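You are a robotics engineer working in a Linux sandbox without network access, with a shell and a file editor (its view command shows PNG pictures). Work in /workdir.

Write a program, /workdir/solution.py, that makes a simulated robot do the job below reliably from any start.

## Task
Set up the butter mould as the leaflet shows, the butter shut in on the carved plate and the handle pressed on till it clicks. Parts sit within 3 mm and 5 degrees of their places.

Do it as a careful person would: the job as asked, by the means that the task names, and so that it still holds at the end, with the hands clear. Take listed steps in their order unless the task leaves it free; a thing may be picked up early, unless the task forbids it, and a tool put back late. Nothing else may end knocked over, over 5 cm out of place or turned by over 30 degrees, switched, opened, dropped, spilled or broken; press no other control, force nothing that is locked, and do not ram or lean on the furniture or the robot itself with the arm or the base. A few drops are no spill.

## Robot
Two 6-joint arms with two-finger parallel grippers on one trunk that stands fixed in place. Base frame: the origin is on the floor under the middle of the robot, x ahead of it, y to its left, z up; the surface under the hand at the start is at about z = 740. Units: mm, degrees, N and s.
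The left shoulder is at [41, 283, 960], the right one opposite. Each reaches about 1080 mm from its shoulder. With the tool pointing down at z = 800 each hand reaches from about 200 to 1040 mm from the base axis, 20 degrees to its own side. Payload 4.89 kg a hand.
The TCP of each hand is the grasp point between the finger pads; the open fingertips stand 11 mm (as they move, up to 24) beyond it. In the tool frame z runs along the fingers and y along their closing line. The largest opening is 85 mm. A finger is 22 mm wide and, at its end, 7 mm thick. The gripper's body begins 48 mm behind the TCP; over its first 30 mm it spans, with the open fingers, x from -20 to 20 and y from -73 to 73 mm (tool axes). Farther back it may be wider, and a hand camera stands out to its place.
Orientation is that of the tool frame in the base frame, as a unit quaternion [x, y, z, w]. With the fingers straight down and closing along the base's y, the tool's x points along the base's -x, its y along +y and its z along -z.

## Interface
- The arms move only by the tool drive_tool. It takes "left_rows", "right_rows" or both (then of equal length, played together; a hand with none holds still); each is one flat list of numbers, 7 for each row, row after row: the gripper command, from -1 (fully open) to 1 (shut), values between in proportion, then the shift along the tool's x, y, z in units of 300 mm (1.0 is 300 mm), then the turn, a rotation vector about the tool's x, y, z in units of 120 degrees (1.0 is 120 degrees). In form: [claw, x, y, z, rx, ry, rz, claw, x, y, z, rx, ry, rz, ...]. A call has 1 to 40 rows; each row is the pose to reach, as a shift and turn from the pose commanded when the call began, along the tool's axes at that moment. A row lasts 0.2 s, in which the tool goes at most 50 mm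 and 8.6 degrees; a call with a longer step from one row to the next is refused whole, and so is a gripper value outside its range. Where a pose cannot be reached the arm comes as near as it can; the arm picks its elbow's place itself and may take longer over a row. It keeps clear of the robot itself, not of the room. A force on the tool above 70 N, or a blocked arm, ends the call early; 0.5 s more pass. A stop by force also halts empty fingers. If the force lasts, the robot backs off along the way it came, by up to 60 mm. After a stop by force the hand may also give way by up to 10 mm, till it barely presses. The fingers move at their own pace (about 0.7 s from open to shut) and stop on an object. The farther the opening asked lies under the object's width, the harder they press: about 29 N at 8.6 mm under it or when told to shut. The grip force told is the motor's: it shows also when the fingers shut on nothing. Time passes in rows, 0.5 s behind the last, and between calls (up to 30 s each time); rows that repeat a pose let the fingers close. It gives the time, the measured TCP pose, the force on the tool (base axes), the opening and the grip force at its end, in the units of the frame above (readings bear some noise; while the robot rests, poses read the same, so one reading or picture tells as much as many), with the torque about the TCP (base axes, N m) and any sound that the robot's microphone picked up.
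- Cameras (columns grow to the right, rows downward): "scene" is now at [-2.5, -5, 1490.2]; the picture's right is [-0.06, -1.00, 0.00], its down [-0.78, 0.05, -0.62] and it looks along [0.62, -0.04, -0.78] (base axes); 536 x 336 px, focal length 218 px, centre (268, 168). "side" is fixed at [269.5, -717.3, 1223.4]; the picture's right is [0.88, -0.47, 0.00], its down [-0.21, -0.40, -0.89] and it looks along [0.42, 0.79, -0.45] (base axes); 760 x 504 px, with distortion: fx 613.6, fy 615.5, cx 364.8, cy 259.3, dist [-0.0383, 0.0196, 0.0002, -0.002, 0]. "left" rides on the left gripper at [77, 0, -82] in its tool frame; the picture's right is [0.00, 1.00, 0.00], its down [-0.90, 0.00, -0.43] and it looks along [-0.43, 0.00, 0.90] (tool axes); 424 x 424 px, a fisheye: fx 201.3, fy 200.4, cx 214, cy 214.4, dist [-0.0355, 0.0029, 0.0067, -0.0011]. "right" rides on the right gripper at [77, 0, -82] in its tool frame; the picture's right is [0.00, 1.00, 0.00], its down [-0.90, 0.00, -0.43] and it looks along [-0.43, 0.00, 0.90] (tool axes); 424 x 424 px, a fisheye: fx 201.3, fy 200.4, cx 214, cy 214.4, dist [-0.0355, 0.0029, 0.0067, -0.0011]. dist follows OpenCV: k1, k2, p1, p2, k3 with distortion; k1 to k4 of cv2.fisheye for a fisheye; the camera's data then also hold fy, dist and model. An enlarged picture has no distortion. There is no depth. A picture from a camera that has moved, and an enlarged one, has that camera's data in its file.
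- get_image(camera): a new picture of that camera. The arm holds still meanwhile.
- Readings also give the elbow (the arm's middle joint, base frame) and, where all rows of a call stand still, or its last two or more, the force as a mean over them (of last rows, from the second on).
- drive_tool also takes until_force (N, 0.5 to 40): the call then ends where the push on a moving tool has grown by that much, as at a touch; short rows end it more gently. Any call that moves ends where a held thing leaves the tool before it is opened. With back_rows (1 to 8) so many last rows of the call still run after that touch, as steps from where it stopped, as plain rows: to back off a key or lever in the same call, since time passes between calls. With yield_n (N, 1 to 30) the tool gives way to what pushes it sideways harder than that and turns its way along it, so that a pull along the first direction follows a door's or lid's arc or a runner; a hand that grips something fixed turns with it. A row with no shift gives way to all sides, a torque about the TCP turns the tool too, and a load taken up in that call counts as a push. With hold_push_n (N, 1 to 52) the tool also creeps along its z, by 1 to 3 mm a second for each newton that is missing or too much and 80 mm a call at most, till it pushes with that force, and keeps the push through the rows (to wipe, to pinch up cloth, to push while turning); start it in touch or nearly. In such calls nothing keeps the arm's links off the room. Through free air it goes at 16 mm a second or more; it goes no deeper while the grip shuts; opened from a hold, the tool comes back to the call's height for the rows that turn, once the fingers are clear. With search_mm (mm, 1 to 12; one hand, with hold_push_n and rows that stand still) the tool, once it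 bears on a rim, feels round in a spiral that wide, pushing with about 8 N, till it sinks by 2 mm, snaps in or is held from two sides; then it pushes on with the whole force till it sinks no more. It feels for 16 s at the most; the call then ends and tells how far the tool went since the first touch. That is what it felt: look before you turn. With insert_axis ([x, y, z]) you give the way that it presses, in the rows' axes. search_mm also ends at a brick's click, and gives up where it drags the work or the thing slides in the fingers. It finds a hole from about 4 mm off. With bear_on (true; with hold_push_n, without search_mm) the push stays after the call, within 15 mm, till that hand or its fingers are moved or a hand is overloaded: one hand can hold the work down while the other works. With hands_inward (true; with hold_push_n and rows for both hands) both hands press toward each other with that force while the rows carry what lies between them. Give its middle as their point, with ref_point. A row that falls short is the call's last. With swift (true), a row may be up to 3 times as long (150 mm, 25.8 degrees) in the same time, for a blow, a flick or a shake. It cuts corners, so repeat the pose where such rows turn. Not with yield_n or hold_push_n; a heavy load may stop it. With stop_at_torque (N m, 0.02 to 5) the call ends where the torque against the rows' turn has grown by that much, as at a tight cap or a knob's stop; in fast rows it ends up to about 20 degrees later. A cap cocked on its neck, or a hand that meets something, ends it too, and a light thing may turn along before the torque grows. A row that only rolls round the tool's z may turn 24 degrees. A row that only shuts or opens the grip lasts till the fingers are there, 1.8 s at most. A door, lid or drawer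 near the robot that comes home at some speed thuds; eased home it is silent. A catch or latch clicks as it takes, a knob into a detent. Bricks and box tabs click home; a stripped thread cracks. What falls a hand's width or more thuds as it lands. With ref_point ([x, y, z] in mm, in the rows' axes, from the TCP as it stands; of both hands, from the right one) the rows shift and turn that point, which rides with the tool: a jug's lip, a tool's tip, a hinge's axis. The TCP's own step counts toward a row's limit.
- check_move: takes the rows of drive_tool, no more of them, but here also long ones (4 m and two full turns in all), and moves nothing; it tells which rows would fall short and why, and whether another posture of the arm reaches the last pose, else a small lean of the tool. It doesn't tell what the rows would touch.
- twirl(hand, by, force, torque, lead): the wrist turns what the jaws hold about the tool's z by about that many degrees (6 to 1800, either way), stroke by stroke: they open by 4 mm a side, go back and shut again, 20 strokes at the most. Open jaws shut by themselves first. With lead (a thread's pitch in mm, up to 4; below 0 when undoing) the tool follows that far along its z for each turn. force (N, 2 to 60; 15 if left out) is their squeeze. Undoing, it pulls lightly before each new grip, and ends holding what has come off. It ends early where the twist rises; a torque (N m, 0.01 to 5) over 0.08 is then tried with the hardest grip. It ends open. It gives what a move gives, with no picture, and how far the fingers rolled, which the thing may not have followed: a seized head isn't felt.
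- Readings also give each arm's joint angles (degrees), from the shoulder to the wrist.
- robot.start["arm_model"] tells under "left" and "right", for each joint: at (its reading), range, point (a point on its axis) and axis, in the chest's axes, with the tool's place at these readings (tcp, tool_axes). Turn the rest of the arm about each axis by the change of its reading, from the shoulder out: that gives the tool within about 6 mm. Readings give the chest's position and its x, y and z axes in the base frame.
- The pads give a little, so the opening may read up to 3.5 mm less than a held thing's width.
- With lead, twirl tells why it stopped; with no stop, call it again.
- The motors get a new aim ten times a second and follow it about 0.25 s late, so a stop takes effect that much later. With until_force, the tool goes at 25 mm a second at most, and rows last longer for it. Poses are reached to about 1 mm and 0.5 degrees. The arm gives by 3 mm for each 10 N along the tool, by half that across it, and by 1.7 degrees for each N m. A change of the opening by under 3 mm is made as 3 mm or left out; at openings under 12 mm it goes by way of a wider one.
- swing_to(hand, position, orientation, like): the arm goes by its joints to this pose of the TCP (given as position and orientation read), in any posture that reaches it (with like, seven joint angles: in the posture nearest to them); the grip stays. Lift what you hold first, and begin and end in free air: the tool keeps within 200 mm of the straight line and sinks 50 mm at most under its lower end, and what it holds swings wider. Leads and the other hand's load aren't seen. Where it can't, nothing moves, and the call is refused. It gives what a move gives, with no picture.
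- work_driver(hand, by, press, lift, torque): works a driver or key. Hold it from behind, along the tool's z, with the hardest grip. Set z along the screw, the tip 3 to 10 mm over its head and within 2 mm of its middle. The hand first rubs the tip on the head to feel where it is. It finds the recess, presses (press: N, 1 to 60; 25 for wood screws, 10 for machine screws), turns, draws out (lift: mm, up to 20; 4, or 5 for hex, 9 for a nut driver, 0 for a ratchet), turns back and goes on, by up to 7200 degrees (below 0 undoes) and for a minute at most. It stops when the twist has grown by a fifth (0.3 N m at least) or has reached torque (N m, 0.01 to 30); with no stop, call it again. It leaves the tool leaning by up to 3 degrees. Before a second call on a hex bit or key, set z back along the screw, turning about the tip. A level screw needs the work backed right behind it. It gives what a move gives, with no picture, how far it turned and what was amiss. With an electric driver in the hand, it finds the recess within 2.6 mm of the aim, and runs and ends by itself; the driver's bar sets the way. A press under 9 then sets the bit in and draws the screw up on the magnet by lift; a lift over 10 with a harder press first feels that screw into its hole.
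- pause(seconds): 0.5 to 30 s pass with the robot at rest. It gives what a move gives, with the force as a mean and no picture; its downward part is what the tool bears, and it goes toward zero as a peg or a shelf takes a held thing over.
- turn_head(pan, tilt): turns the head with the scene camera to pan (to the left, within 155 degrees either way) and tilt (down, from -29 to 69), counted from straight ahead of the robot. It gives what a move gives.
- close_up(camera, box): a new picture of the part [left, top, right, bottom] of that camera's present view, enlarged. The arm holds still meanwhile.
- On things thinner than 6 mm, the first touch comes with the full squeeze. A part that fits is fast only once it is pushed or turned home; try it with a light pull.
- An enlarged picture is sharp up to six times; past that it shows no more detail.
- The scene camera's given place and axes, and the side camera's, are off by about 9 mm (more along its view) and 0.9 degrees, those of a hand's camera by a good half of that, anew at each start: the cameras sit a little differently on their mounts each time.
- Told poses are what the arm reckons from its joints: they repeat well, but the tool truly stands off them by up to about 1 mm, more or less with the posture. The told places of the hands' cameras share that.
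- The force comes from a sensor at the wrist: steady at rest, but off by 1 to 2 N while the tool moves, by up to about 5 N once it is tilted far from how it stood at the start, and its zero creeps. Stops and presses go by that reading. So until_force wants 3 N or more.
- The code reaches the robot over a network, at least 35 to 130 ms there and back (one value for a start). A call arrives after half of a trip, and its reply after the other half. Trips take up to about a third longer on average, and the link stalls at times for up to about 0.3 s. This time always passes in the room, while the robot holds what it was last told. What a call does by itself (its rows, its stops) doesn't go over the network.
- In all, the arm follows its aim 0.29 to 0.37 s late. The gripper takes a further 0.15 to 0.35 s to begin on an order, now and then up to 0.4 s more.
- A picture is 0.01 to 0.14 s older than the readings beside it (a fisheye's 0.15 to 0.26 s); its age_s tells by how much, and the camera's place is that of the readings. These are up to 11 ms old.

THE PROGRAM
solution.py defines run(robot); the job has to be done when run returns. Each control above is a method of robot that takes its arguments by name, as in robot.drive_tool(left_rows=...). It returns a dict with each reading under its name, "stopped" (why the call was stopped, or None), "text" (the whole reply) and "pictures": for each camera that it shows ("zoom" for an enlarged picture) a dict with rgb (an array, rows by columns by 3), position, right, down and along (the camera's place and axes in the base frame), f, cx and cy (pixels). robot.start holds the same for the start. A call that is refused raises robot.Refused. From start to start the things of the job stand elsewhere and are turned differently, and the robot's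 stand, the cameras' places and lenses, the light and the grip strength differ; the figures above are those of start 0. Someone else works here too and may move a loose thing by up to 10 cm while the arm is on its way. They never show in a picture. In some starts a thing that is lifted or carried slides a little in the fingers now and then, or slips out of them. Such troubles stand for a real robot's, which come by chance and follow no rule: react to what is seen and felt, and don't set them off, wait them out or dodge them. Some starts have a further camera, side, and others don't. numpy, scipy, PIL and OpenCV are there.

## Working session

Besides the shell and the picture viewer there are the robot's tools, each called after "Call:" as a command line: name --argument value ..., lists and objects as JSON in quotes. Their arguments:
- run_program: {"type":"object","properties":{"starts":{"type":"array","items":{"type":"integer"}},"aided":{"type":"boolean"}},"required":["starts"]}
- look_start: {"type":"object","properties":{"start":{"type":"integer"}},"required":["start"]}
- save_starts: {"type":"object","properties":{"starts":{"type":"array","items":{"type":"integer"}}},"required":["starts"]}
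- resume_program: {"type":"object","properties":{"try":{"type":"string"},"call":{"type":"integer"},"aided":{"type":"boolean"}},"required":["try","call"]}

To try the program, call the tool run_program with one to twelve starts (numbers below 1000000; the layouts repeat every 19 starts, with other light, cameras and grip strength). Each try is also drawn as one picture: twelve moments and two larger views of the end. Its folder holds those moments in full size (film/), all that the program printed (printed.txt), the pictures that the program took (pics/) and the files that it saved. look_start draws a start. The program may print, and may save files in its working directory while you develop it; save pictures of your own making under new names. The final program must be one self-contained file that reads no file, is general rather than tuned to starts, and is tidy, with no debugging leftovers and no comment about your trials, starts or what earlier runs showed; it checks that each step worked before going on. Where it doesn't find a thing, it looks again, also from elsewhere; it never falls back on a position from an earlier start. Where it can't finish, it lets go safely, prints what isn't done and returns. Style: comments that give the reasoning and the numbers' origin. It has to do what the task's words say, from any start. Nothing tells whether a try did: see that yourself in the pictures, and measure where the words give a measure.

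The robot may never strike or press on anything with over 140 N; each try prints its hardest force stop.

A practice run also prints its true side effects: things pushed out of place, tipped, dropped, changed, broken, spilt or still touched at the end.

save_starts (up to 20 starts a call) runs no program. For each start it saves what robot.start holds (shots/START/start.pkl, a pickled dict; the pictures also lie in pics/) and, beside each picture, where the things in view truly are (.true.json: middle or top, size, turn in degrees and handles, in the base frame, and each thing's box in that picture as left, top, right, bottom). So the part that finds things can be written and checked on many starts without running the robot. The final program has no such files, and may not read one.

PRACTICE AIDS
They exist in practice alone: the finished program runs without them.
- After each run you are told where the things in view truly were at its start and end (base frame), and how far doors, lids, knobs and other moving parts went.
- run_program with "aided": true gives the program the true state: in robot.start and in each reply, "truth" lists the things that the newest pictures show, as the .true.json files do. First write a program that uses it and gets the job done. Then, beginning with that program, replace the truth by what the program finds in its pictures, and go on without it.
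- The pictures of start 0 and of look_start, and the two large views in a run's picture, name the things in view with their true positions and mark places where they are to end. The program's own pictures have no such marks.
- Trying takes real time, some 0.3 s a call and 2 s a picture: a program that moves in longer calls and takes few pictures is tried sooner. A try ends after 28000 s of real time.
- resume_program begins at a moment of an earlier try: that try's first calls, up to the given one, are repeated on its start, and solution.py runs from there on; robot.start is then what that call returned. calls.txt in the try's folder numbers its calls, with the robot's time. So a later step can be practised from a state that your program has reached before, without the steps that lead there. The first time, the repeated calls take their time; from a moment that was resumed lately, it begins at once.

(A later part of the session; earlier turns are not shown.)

View /workdir/v/a.png

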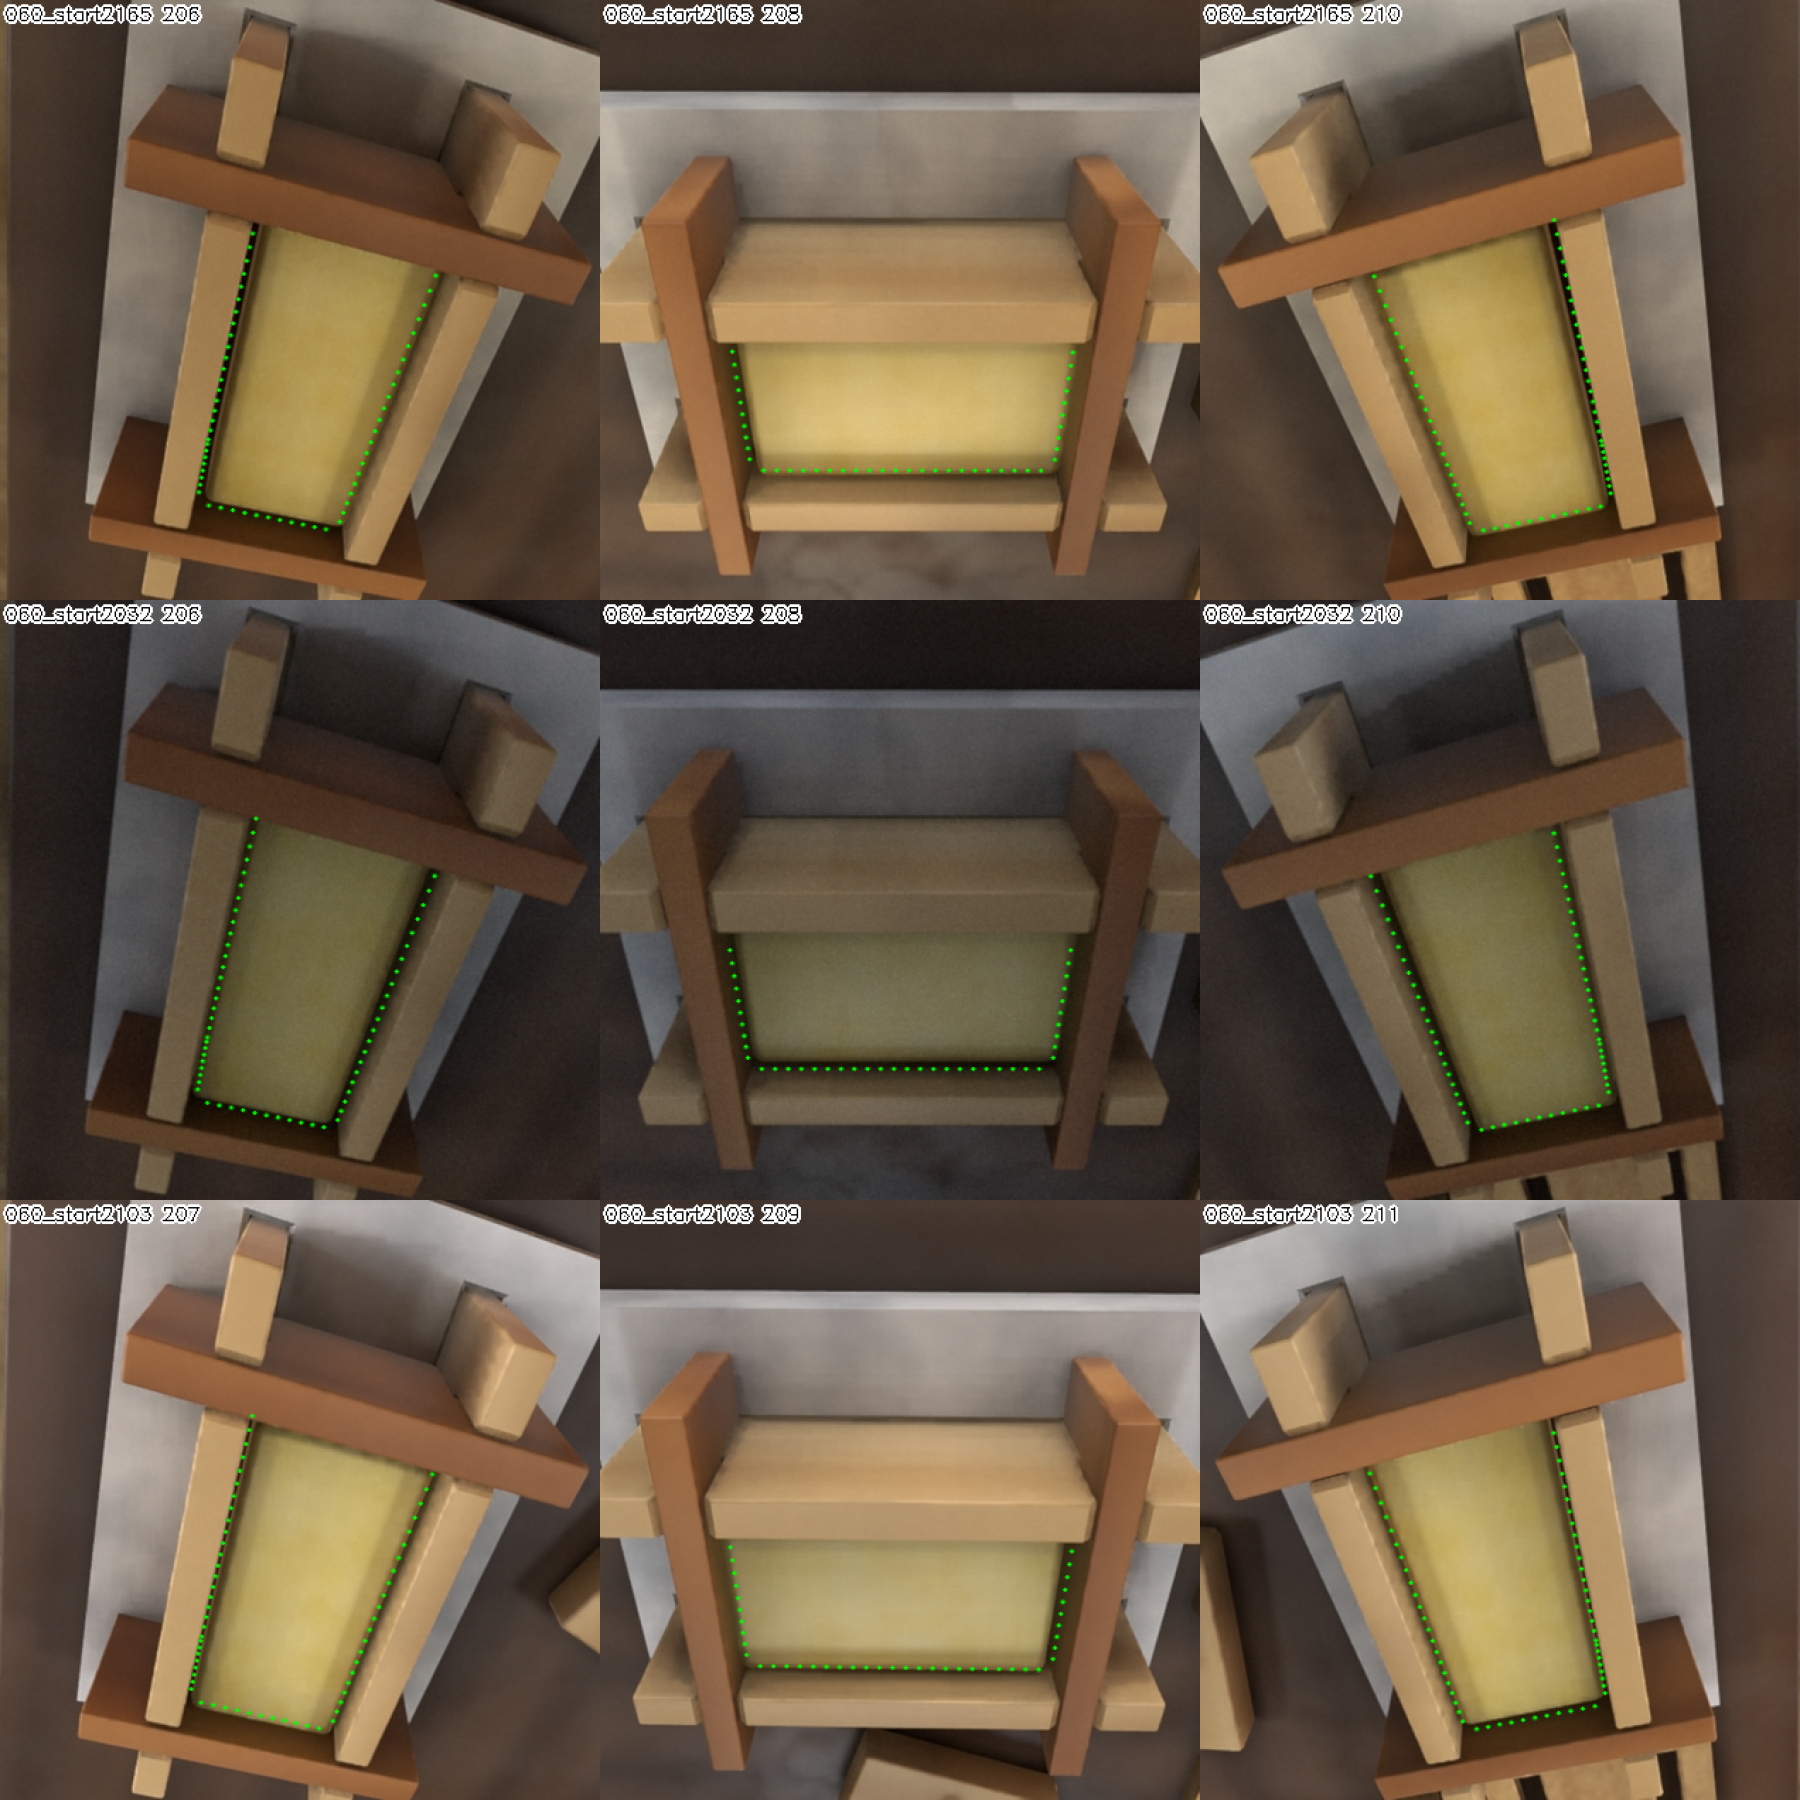

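```bash
cd /workdir && cat build.py && wc -l src/*.py
```

```text
import sys,glob
extra=sys.argv[1:]
s=''.join(open(f).read() for f in sorted(glob.glob('/workdir/src/*.py')))
if extra: s+="\nimport sys; sys.path.insert(0,'/workdir')\n"+''.join(open(f).read() for f in extra)
open('/workdir/solution.py','w').write(s)
  247 src/a_geometry.py
  133 src/b_things.py
  438 src/c_vision.py
  200 src/d_hand.py
  268 src/e_plan.py
  286 src/f_job.py
  295 src/g_work.py
 1867 total
```

```bash
cd /workdir && cat src/a_geometry.py src/b_things.py
```

```text
"""Sets up the butter mould as its leaflet shows: the carved plate, two long sides, two short ends, the butter,
the presser, and the handle, which is pressed on till it clicks.

Every thing has an edge model, which is fitted to pictures of the hands' cameras. The slab comes first, and also
serves to find how these cameras sit on their mounts. Each part is then looked at, taken, seen in the fingers,
lowered by sight and touch, and looked at again in its seat. One that has been moved or has slipped out is
sought anew, and turned over or pushed free if need be. Units are mm, degrees and N."""

import copy
import itertools
from contextlib import suppress
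from dataclasses import dataclass
from functools import cache, cached_property

import cv2
import numpy as np
from scipy.spatial import ConvexHull, cKDTree
from scipy.spatial.transform import Rotation

# ---------------------------------------------------------------- poses (4 x 4, mm)

X, Y, Z = np.eye(3)
DOWN = np.diag([-1.0, 1.0, -1.0])        # fingers down, closing along y, camera toward the robot
inv = np.linalg.inv


def turn(axis, degrees):
    return Rotation.from_rotvec(np.radians(degrees) * np.asarray(axis, float)).as_matrix()


def pose(p=(0, 0, 0), R=np.eye(3)):
    T = np.eye(4)
    T[:3, :3], T[:3, 3] = R, p
    return T


def twist(x):
    """The pose for a shift (mm) and a rotation vector (radians)."""
    return pose(x[:3], Rotation.from_rotvec(x[3:]).as_matrix())


def untwist(T):
    return np.r_[T[:3, 3], Rotation.from_matrix(T[:3, :3]).as_rotvec()]


def moved(T, shift):
    return pose(shift) @ T


def backed(tool, distance):
    return tool @ pose((0, 0, -distance))


def apply(T, points):
    return np.asarray(points, float) @ T[:3, :3].T + T[:3, 3]


def into(T, points):
    """Base-frame points in the frame of this pose."""
    return (points - T[:3, 3]) @ T[:3, :3]


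def unit(v):
    return v / (np.linalg.norm(v, axis=-1, keepdims=True) + 1e-12)


def dot(a, b):
    return np.einsum("...i,...i", a, b)


def angle(a, b):
    return np.degrees(np.arccos(np.clip(unit(a) @ unit(b), -1, 1)))


def apart(A, B):
    """Distance (mm) and angle (degrees) between two poses."""
    x = untwist(inv(A) @ B)
    return np.linalg.norm(x[:3]), np.degrees(np.linalg.norm(x[3:]))


def swing(a, b):
    """The least rotation that takes direction a to direction b."""
    axis = np.cross(a, b)
    if np.linalg.norm(axis) < 1e-9:
        axis = np.cross(a, X if abs(a[0]) < 0.9 else Y)
    return turn(unit(axis), angle(a, b))


def tool_down(yaw=0.0, pitch=0.0):
    """Tool axes; a negative pitch leans the hand away from its camera, which then rides on top."""
    return turn(Z, yaw) @ DOWN @ turn(Y, -pitch)


def lean_and_yaw(R):
    """Splits tool axes into a lean from the vertical (rotation vector) and a yaw (degrees)."""
    lean = swing(-Z, R[:, 2])
    flat = lean.T @ R @ DOWN
    return Rotation.from_matrix(lean).as_rotvec(), np.degrees(np.arctan2(flat[1, 0], flat[0, 0]))


def yaw_of(tool):
    return lean_and_yaw(tool[:3, :3])[1]


def line(start, goal, step=45.0, degrees=8.0):
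    """Tool poses along a straight line. The yaw never wraps, which keeps the wrist off its stops."""
    (lean0, yaw0), (lean1, yaw1) = lean_and_yaw(start[:3, :3]), lean_and_yaw(goal[:3, :3])
    shift = goal[:3, 3] - start[:3, 3]
    turning = np.degrees(np.linalg.norm(lean1 - lean0)) + abs(yaw1 - yaw0)
    count = int(np.ceil(max(np.linalg.norm(shift) / step, turning / degrees, 1)))
    return [pose(start[:3, 3] + t * shift, Rotation.from_rotvec(lean0 + t * (lean1 - lean0)).as_matrix()
                 @ tool_down(yaw0 + t * (yaw1 - yaw0))) for t in np.arange(1, count + 1) / count]


def grid(*axes):
    return np.stack(np.meshgrid(*axes, indexing="ij"), -1).reshape(-1, len(axes))


# ---------------------------------------------------------------- shapes

def block(low, high):
    """A convex solid as outward normals and offsets."""
    return np.vstack([np.eye(3), -np.eye(3)]), np.r_[high, np.negative(low)].astype(float)


def wire(low, high, spacing=7.0):
    """Points along the twelve edges of a block."""
    runs = [np.linspace(a, b, int((b - a) / spacing) + 2) for a, b in zip(low, high)]
    return np.vstack([grid(*(run if i == axis else run[[0, -1]] for i, run in enumerate(runs)))
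                      for axis in range(3)])


class Shape:
    """A thing's edges, as samples to look for in pictures, and the convex solids that it fills."""

    def __init__(self, spacing=4.0):
        self.samples = np.zeros((0, 14))     # point, direction, both faces' normals, rounding, smooth
        self.solids, self.lengths, self.spacing = [], [], spacing

    @property
    def points(self):
        return self.samples[:, :3]

    @cached_property
    def core(self):
        """A lattice of points well inside the thing."""
        low, high = self.points.min(0), self.points.max(0)
        lattice = grid(*(np.linspace(a + 3, b - 3, int((b - a) / 6) + 2) for a, b in zip(low, high)))
        return lattice[depth_in([(self, np.eye(4))], lattice) > 2]

    @cached_property
    def hull(self):
        return self.points[ConvexHull(self.points).vertices]

    def around(self, T, margin):
        """The corners of a box about the thing, larger by this margin."""
        return apply(T, grid(*zip(self.points.min(0) - margin, self.points.max(0) + margin)))

    def edge(self, a, b, n1, n2, rounding=0.0, smooth=False):
        a, b = np.array(a, float), np.array(b, float)
        # A wall seen edge-on is placed by its short cross edges alone, so these get more samples.
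        length = np.linalg.norm(b - a)
        count = max(5 if length > 9 else 1, round(length / (2.5 if smooth else self.spacing)))
        rows = [np.r_[a + (b - a) * (i + 1) / (count + 1), unit(b - a), n1, n2, rounding, smooth]
                for i in range(count)]
        self.samples = np.vstack([self.samples, rows])
        self.lengths += [length / count] * count

    def prism(self, outline, width, rounding, undercut=0):
        """Edges of an anticlockwise outline in x and z, drawn out to this width along y.

        With an undercut the two ends count as facing down, so that no camera above sees them."""
        corners = np.array([(x, 0, z) for x, z in outline], float)
        normals = unit(np.cross(Y, np.roll(corners, -1, 0) - corners))
        half = Y * width / 2
        for i, a in enumerate(corners):
            b = corners[(i + 1) % len(corners)]
            for side in (-1, 1):
                self.edge(a + side * half, b + side * half, normals[i], unit(side * Y - undercut * Z), rounding)
            square = np.cross(normals[i - 1], normals[i])[1] < -0.9       # hollows and chamfers are sharp
            self.edge(a - half, a + half, normals[i - 1], normals[i], rounding * square)
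        return self

    def box(self, length, width, foot, top, rounding, undercut=0):
        x = length / 2
        self.solids.append(block((-x, -width / 2, foot), (x, width / 2, top)))
        return self.prism([(-x, foot), (x, foot), (x, top), (-x, top)], width, rounding, undercut)

    def lathe(self, profile, sides=40):
        """A turned body about z from its (radius, z) profile, listed from the foot up."""
        profile = np.array(profile, float)
        steps = np.diff(profile, axis=0)
        slopes = np.vstack([(0, -1), unit(np.c_[steps[:, 1], -steps[:, 0]]), (0, 1)])
        spokes = [turn(Z, a)[:, 0] for a in np.arange(2 * sides) * 180 / sides]

        def at(pair, k):
            return pair[0] * spokes[k % (2 * sides)] + pair[1] * Z

        for i, ring in enumerate(profile):
            for k in range(0, 2 * sides, 2):
                if slopes[i][0] * slopes[i + 1][1] > slopes[i][1] * slopes[i + 1][0]:
                    self.edge(at(ring, k - 1), at(ring, k + 1), at(slopes[i], k), at(slopes[i + 1], k))
                if i:
                    self.edge(at(profile[i - 1], k), at(ring, k), at(slopes[i], k - 1),
                              at(slopes[i], k + 1), smooth=True)
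            if i and steps[i - 1][1] > 0:
                normals = np.array([at(slopes[i], k) for k in range(0, 2 * sides, 4)] + [Z, -Z])
                self.solids.append((normals, np.r_[np.full(sides // 2, slopes[i] @ ring),
                                                   ring[1], -profile[i - 1][1]]))
        return self


def wall(length, height, slot_at, slots_up):
    """A 10 mm board with two chamfered slots, 11 mm wide and 28 mm deep, in its top or bottom edge."""
    x, z = length / 2, height / 2
    a, b, floor, c = slot_at + 5.5, slot_at - 5.5, z - 28, 1.5
    half = np.array([(x, -z), (x, z), (a + c, z), (a, z - c), (a, floor), (b, floor), (b, z - c), (b - c, z)])
    outline = np.vstack([half, half[::-1] * (-1, 1)])
    sign = 1 if slots_up else -1
    shape = Shape().prism(sign * outline, 10, 0.8)
    for x0, x1, z0, z1 in ((-x, x, -z, floor), (-x, -a, floor, z), (-b, b, floor, z), (a, x, floor, z)):
        z0, z1 = sorted((sign * z0, sign * z1))
        shape.solids.append(block((x0, -5, z0), (x1, 5, z1)))
    return shape


def depth_in(things, points):
    """How deep each point lies in any of these (shape, pose) things; outside it is negative."""
    depth = np.full(len(points), -1e3)
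    for shape, T in things:
        local = into(T, points).T
        for normals, offsets in shape.solids:
            depth = np.maximum(depth, (offsets[:, None] - normals @ local).min(0))
    return depth


def hidden(things, points, eye, grow):
    """Which points these (shape, pose) things, grown by so many mm, hide from the eye."""
    result = np.zeros(len(points), bool)
    for shape, T in things:
        start = into(T, points).T
        ray = into(T, eye)[:, None] - start
        for normals, offsets in shape.solids:
            rate = normals @ ray + 1e-9
            cross = (offsets[:, None] + grow - normals @ start) / rate
            result |= np.where(rate < 0, cross, 0).max(0) < np.where(rate > 0, cross, 1).min(0)
    return result


# ---------------------------------------------------------------- the things, by their measured sizes

def tip_reach(gap):
    """How far the fingertips stand beyond the TCP; measured by touching a flat top."""
    return np.interp(gap, (0, 25, 38, 46, 60, 85), (24, 23.8, 22.5, 21.6, 18.8, 10.8))


@cache
def gripper(gap, camera=True):
    """The hand in its own frame, a little oversize: fingertips, linkages, body, wrist and camera."""
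    tip, half = tip_reach(gap), gap / 2
    span = 64 + 9 * gap / 85
    blocks = [((-20, -12, -78), (20, 12, -56))]
    blocks += [((-x, -y, -200), (x, y, -78)) for x, y in ((52, 22), (42, 42), (22, 52))]
    for side in (-1, 1):
        for x, inner, outer, z0, z1 in ((11, half, half + 8, tip - 14, tip),
                                        (11, half, half + 14, tip - 38, tip - 14),
                                        (19, max(half - 6, min(half, 10)), min(half + 38, span), -48, tip - 36),
                                        (20, 12, span, -78, -48)):
            y0, y1 = sorted((side * inner, side * outer))
            blocks.append(((-x, y0, z0), (x, y1, z1)))
    if camera:
        blocks.append(((40, -25, -135), (102, 25, -74)))
    shape = Shape()
    shape.solids = [block(*corners) for corners in blocks]
    shape.samples = np.vstack([wire(*corners) for corners in blocks])
    return shape


def butter(width):
    return Shape().box(89, width, -17, 17, 2.8)


def cuts(*corners):
    """These blocks and their mirror images across x = 0."""
    shape = Shape()
    shape.solids = [(normals * (side, 1, 1), offsets)
                    for normals, offsets in itertools.starmap(block, corners) for side in (-1, 1)]
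    return shape


# The slab's frame is the middle of its top, with the grooves along y and x away from the robot.
# Its end faces lie in shade and look like the board, so there its white stops at the upper edge.
SLAB = Shape().box(125, 180, -26, 0, 0, undercut=3)
BOARD_Z, TABLE_Z = -26, -38
PLATE = Shape().box(90, 46, -1, 9, 0.8).box(60, 24, -9, -1, 0.8)
SIDE = wall(150, 68, 51, True)
END = wall(104, 56, 29, False)
BUTTER = butter(45)
PRESSER = Shape().box(90, 46, -19, 3, 1.5).lathe([(6, 3), (6, 17.5), (4.5, 19)], 20)
HANDLE = Shape().lathe([(13, -21), (13, -3), (19, 4), (19, 15), (12, 21)])


@dataclass(frozen=True)
class Grip:
    """A pair of faces to hold a part by. The closing axis is its y, turned about x and then about z."""
    width: int
    about_x: int = 0
    about_z: int = 0
    middle: int = 0      # the place of the faces' middle along that axis


class Kind:
    """A kind of part. Its frame: x along its length, y across it, z up as it sits in the mould.

    colour: ranges of log(red / green), log(blue / green) and log(green), against the slab's white.
    rests: for each way that it can lie on a flat top, the direction in its frame that then points up.
    entry: how far above its seat it first meets the mould; fall: how far above it may be let go."""

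    def __init__(self, name, shape, colour, rests, grips=(), entry=0, fall=0):
        self.name, self.shape, self.colour, self.rests = name, shape, colour, rests
        self.grips, self.entry, self.fall = grips, entry, fall
        self.soft, self.round = shape is BUTTER, shape is HANDLE
        # The rotations that leave it as it was; a round part's in steps.
        spins = [turn(Z, a) for a in range(0, 360, 15 if self.round else 180)]
        self.likenesses = spins + [R @ turn(X, 180) for R in spins if self.soft]

    def degrees(self, A, B):
        """The angle between two poses of it, as far as it shows."""
        if self.round:
            return angle(A[:3, 2], B[:3, 2])
        cosine = max(np.trace(A[:3, :3].T @ B[:3, :3] @ R) - 1 for R in self.likenesses) / 2
        return np.degrees(np.arccos(np.clip(cosine, -1, 1)))

    def alike(self, A, B, distance, degrees):
        return np.linalg.norm((A - B)[:3, 3]) < distance and self.degrees(A, B) < degrees


WHITE = ((-0.12, 0.12), (-0.15, 0.15), (-0.5, 0.5))
BEECH = ((0.15, 0.33), (-0.58, -0.28), (-1.3, -0.1))
CHERRY = ((0.3, 0.55), (-0.7, -0.28), (-1.8, -0.4))
YELLOW = ((0.0, 0.12), (-0.75, -0.35), (-0.7, 0.3))

MARBLE_SLAB = Kind("slab", SLAB, WHITE, [Z])
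CARVED_PLATE = Kind("carved plate", PLATE, CHERRY, [Z, -Z, X, Y],
                    [Grip(46), Grip(10, 90, middle=4), Grip(18, 90)], entry=8)
LONG_SIDE = Kind("long side", SIDE, BEECH, [Z, -Z, X, Y], [Grip(10), Grip(68, 90)], entry=12)
SHORT_END = Kind("short end", END, CHERRY, [Z, -Z, X, Y], [Grip(10), Grip(56, 90)], entry=56)
# The fingers don't fit between the walls, so butter and presser slide the last bit down between them.
# Where the butter lies tilted, with an edge in the air, it can also be taken across its diagonal.
BUTTER_PAT = Kind("butter", BUTTER, YELLOW, [Z, X, Y],
                  [Grip(45), Grip(34, 90), Grip(53, 37), Grip(53, -37)], entry=46, fall=29)
# Overturned, the presser leans on its peg and a long or a short edge. The peg can be gripped from any side,
# which helps where the hand has no room across the presser.
MOULD_PRESSER = Kind("presser", PRESSER, BEECH, [Z, X, Y, turn(X, 136)[2], turn(Y, 157)[2]],
                     [Grip(46), Grip(22, 90, middle=-8), *(Grip(12, about_z=a) for a in (0, 45, 90, 135))],
                     entry=12, fall=4)
# On its side the handle lies on the rims of its foot and its head, 14 degrees off the level.
PRESSER_HANDLE = Kind("handle", HANDLE, CHERRY, [Z, -Z, turn(Y, 76)[2]], [Grip(38), Grip(26)], entry=16)

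# The leaflet's steps in its order, with each part's seat in the slab's frame.
ALONG = turn(Z, 90)
STEPS = [(CARVED_PLATE, pose((0, 0, 1), ALONG)),
         (LONG_SIDE, pose((29, 0, 22), ALONG)), (LONG_SIDE, pose((-29, 0, 22), ALONG)),
         (SHORT_END, pose((0, -51, 28))), (SHORT_END, pose((0, 51, 28))),
         (BUTTER_PAT, pose((0, 0, 27), ALONG)),
         (MOULD_PRESSER, pose((0, 0, 63), ALONG)),
         (PRESSER_HANDLE, pose((0, 0, 87)))]

# What stands about the mould and is only to be kept clear of. Each has its frame on the table top.
TABLE = Shape(500).box(3000, 3000, -50, 0, 0)
BOARD = Shape(8).box(300, 600, 0, 12, 0)
COUNTER = Shape(8).box(608, 608, 0, 164, 0)
LEAFLET = Shape(8).prism([(0, 0), (182, 0), (182, 260)], 420, 0)
LEAFLET.solids = [(np.array([unit(np.array([-260, 0, 182])), X, Y, -Y, -Z]), np.array([0, 182, 210, 210, 0]))]
# In the board's frame: its two racks, and in their slots the walls in the order of the steps.
RACKS = {Shape().box(108, 172, 12, 24, 0): pose((-60, 200, 0)), Shape().box(108, 126, 12, 24, 0): pose((65, 200, 0))}
# The grooves and the pocket in the slab, and the slots in the racks.
HOLLOWS = {SLAB: cuts(((22, -77, -12), (36, 77, 9)), ((0, -32, -8), (14, 32, 9))),
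           **{rack: cuts(((23, -half, 12), (37, half, 33))) for rack, half in zip(RACKS, (78, 55))}}
SLOTS = [pose((x, 200, 12 + z), ALONG) for x, z in ((-30, 34), (-90, 34), (35, 28), (95, 28))]
```

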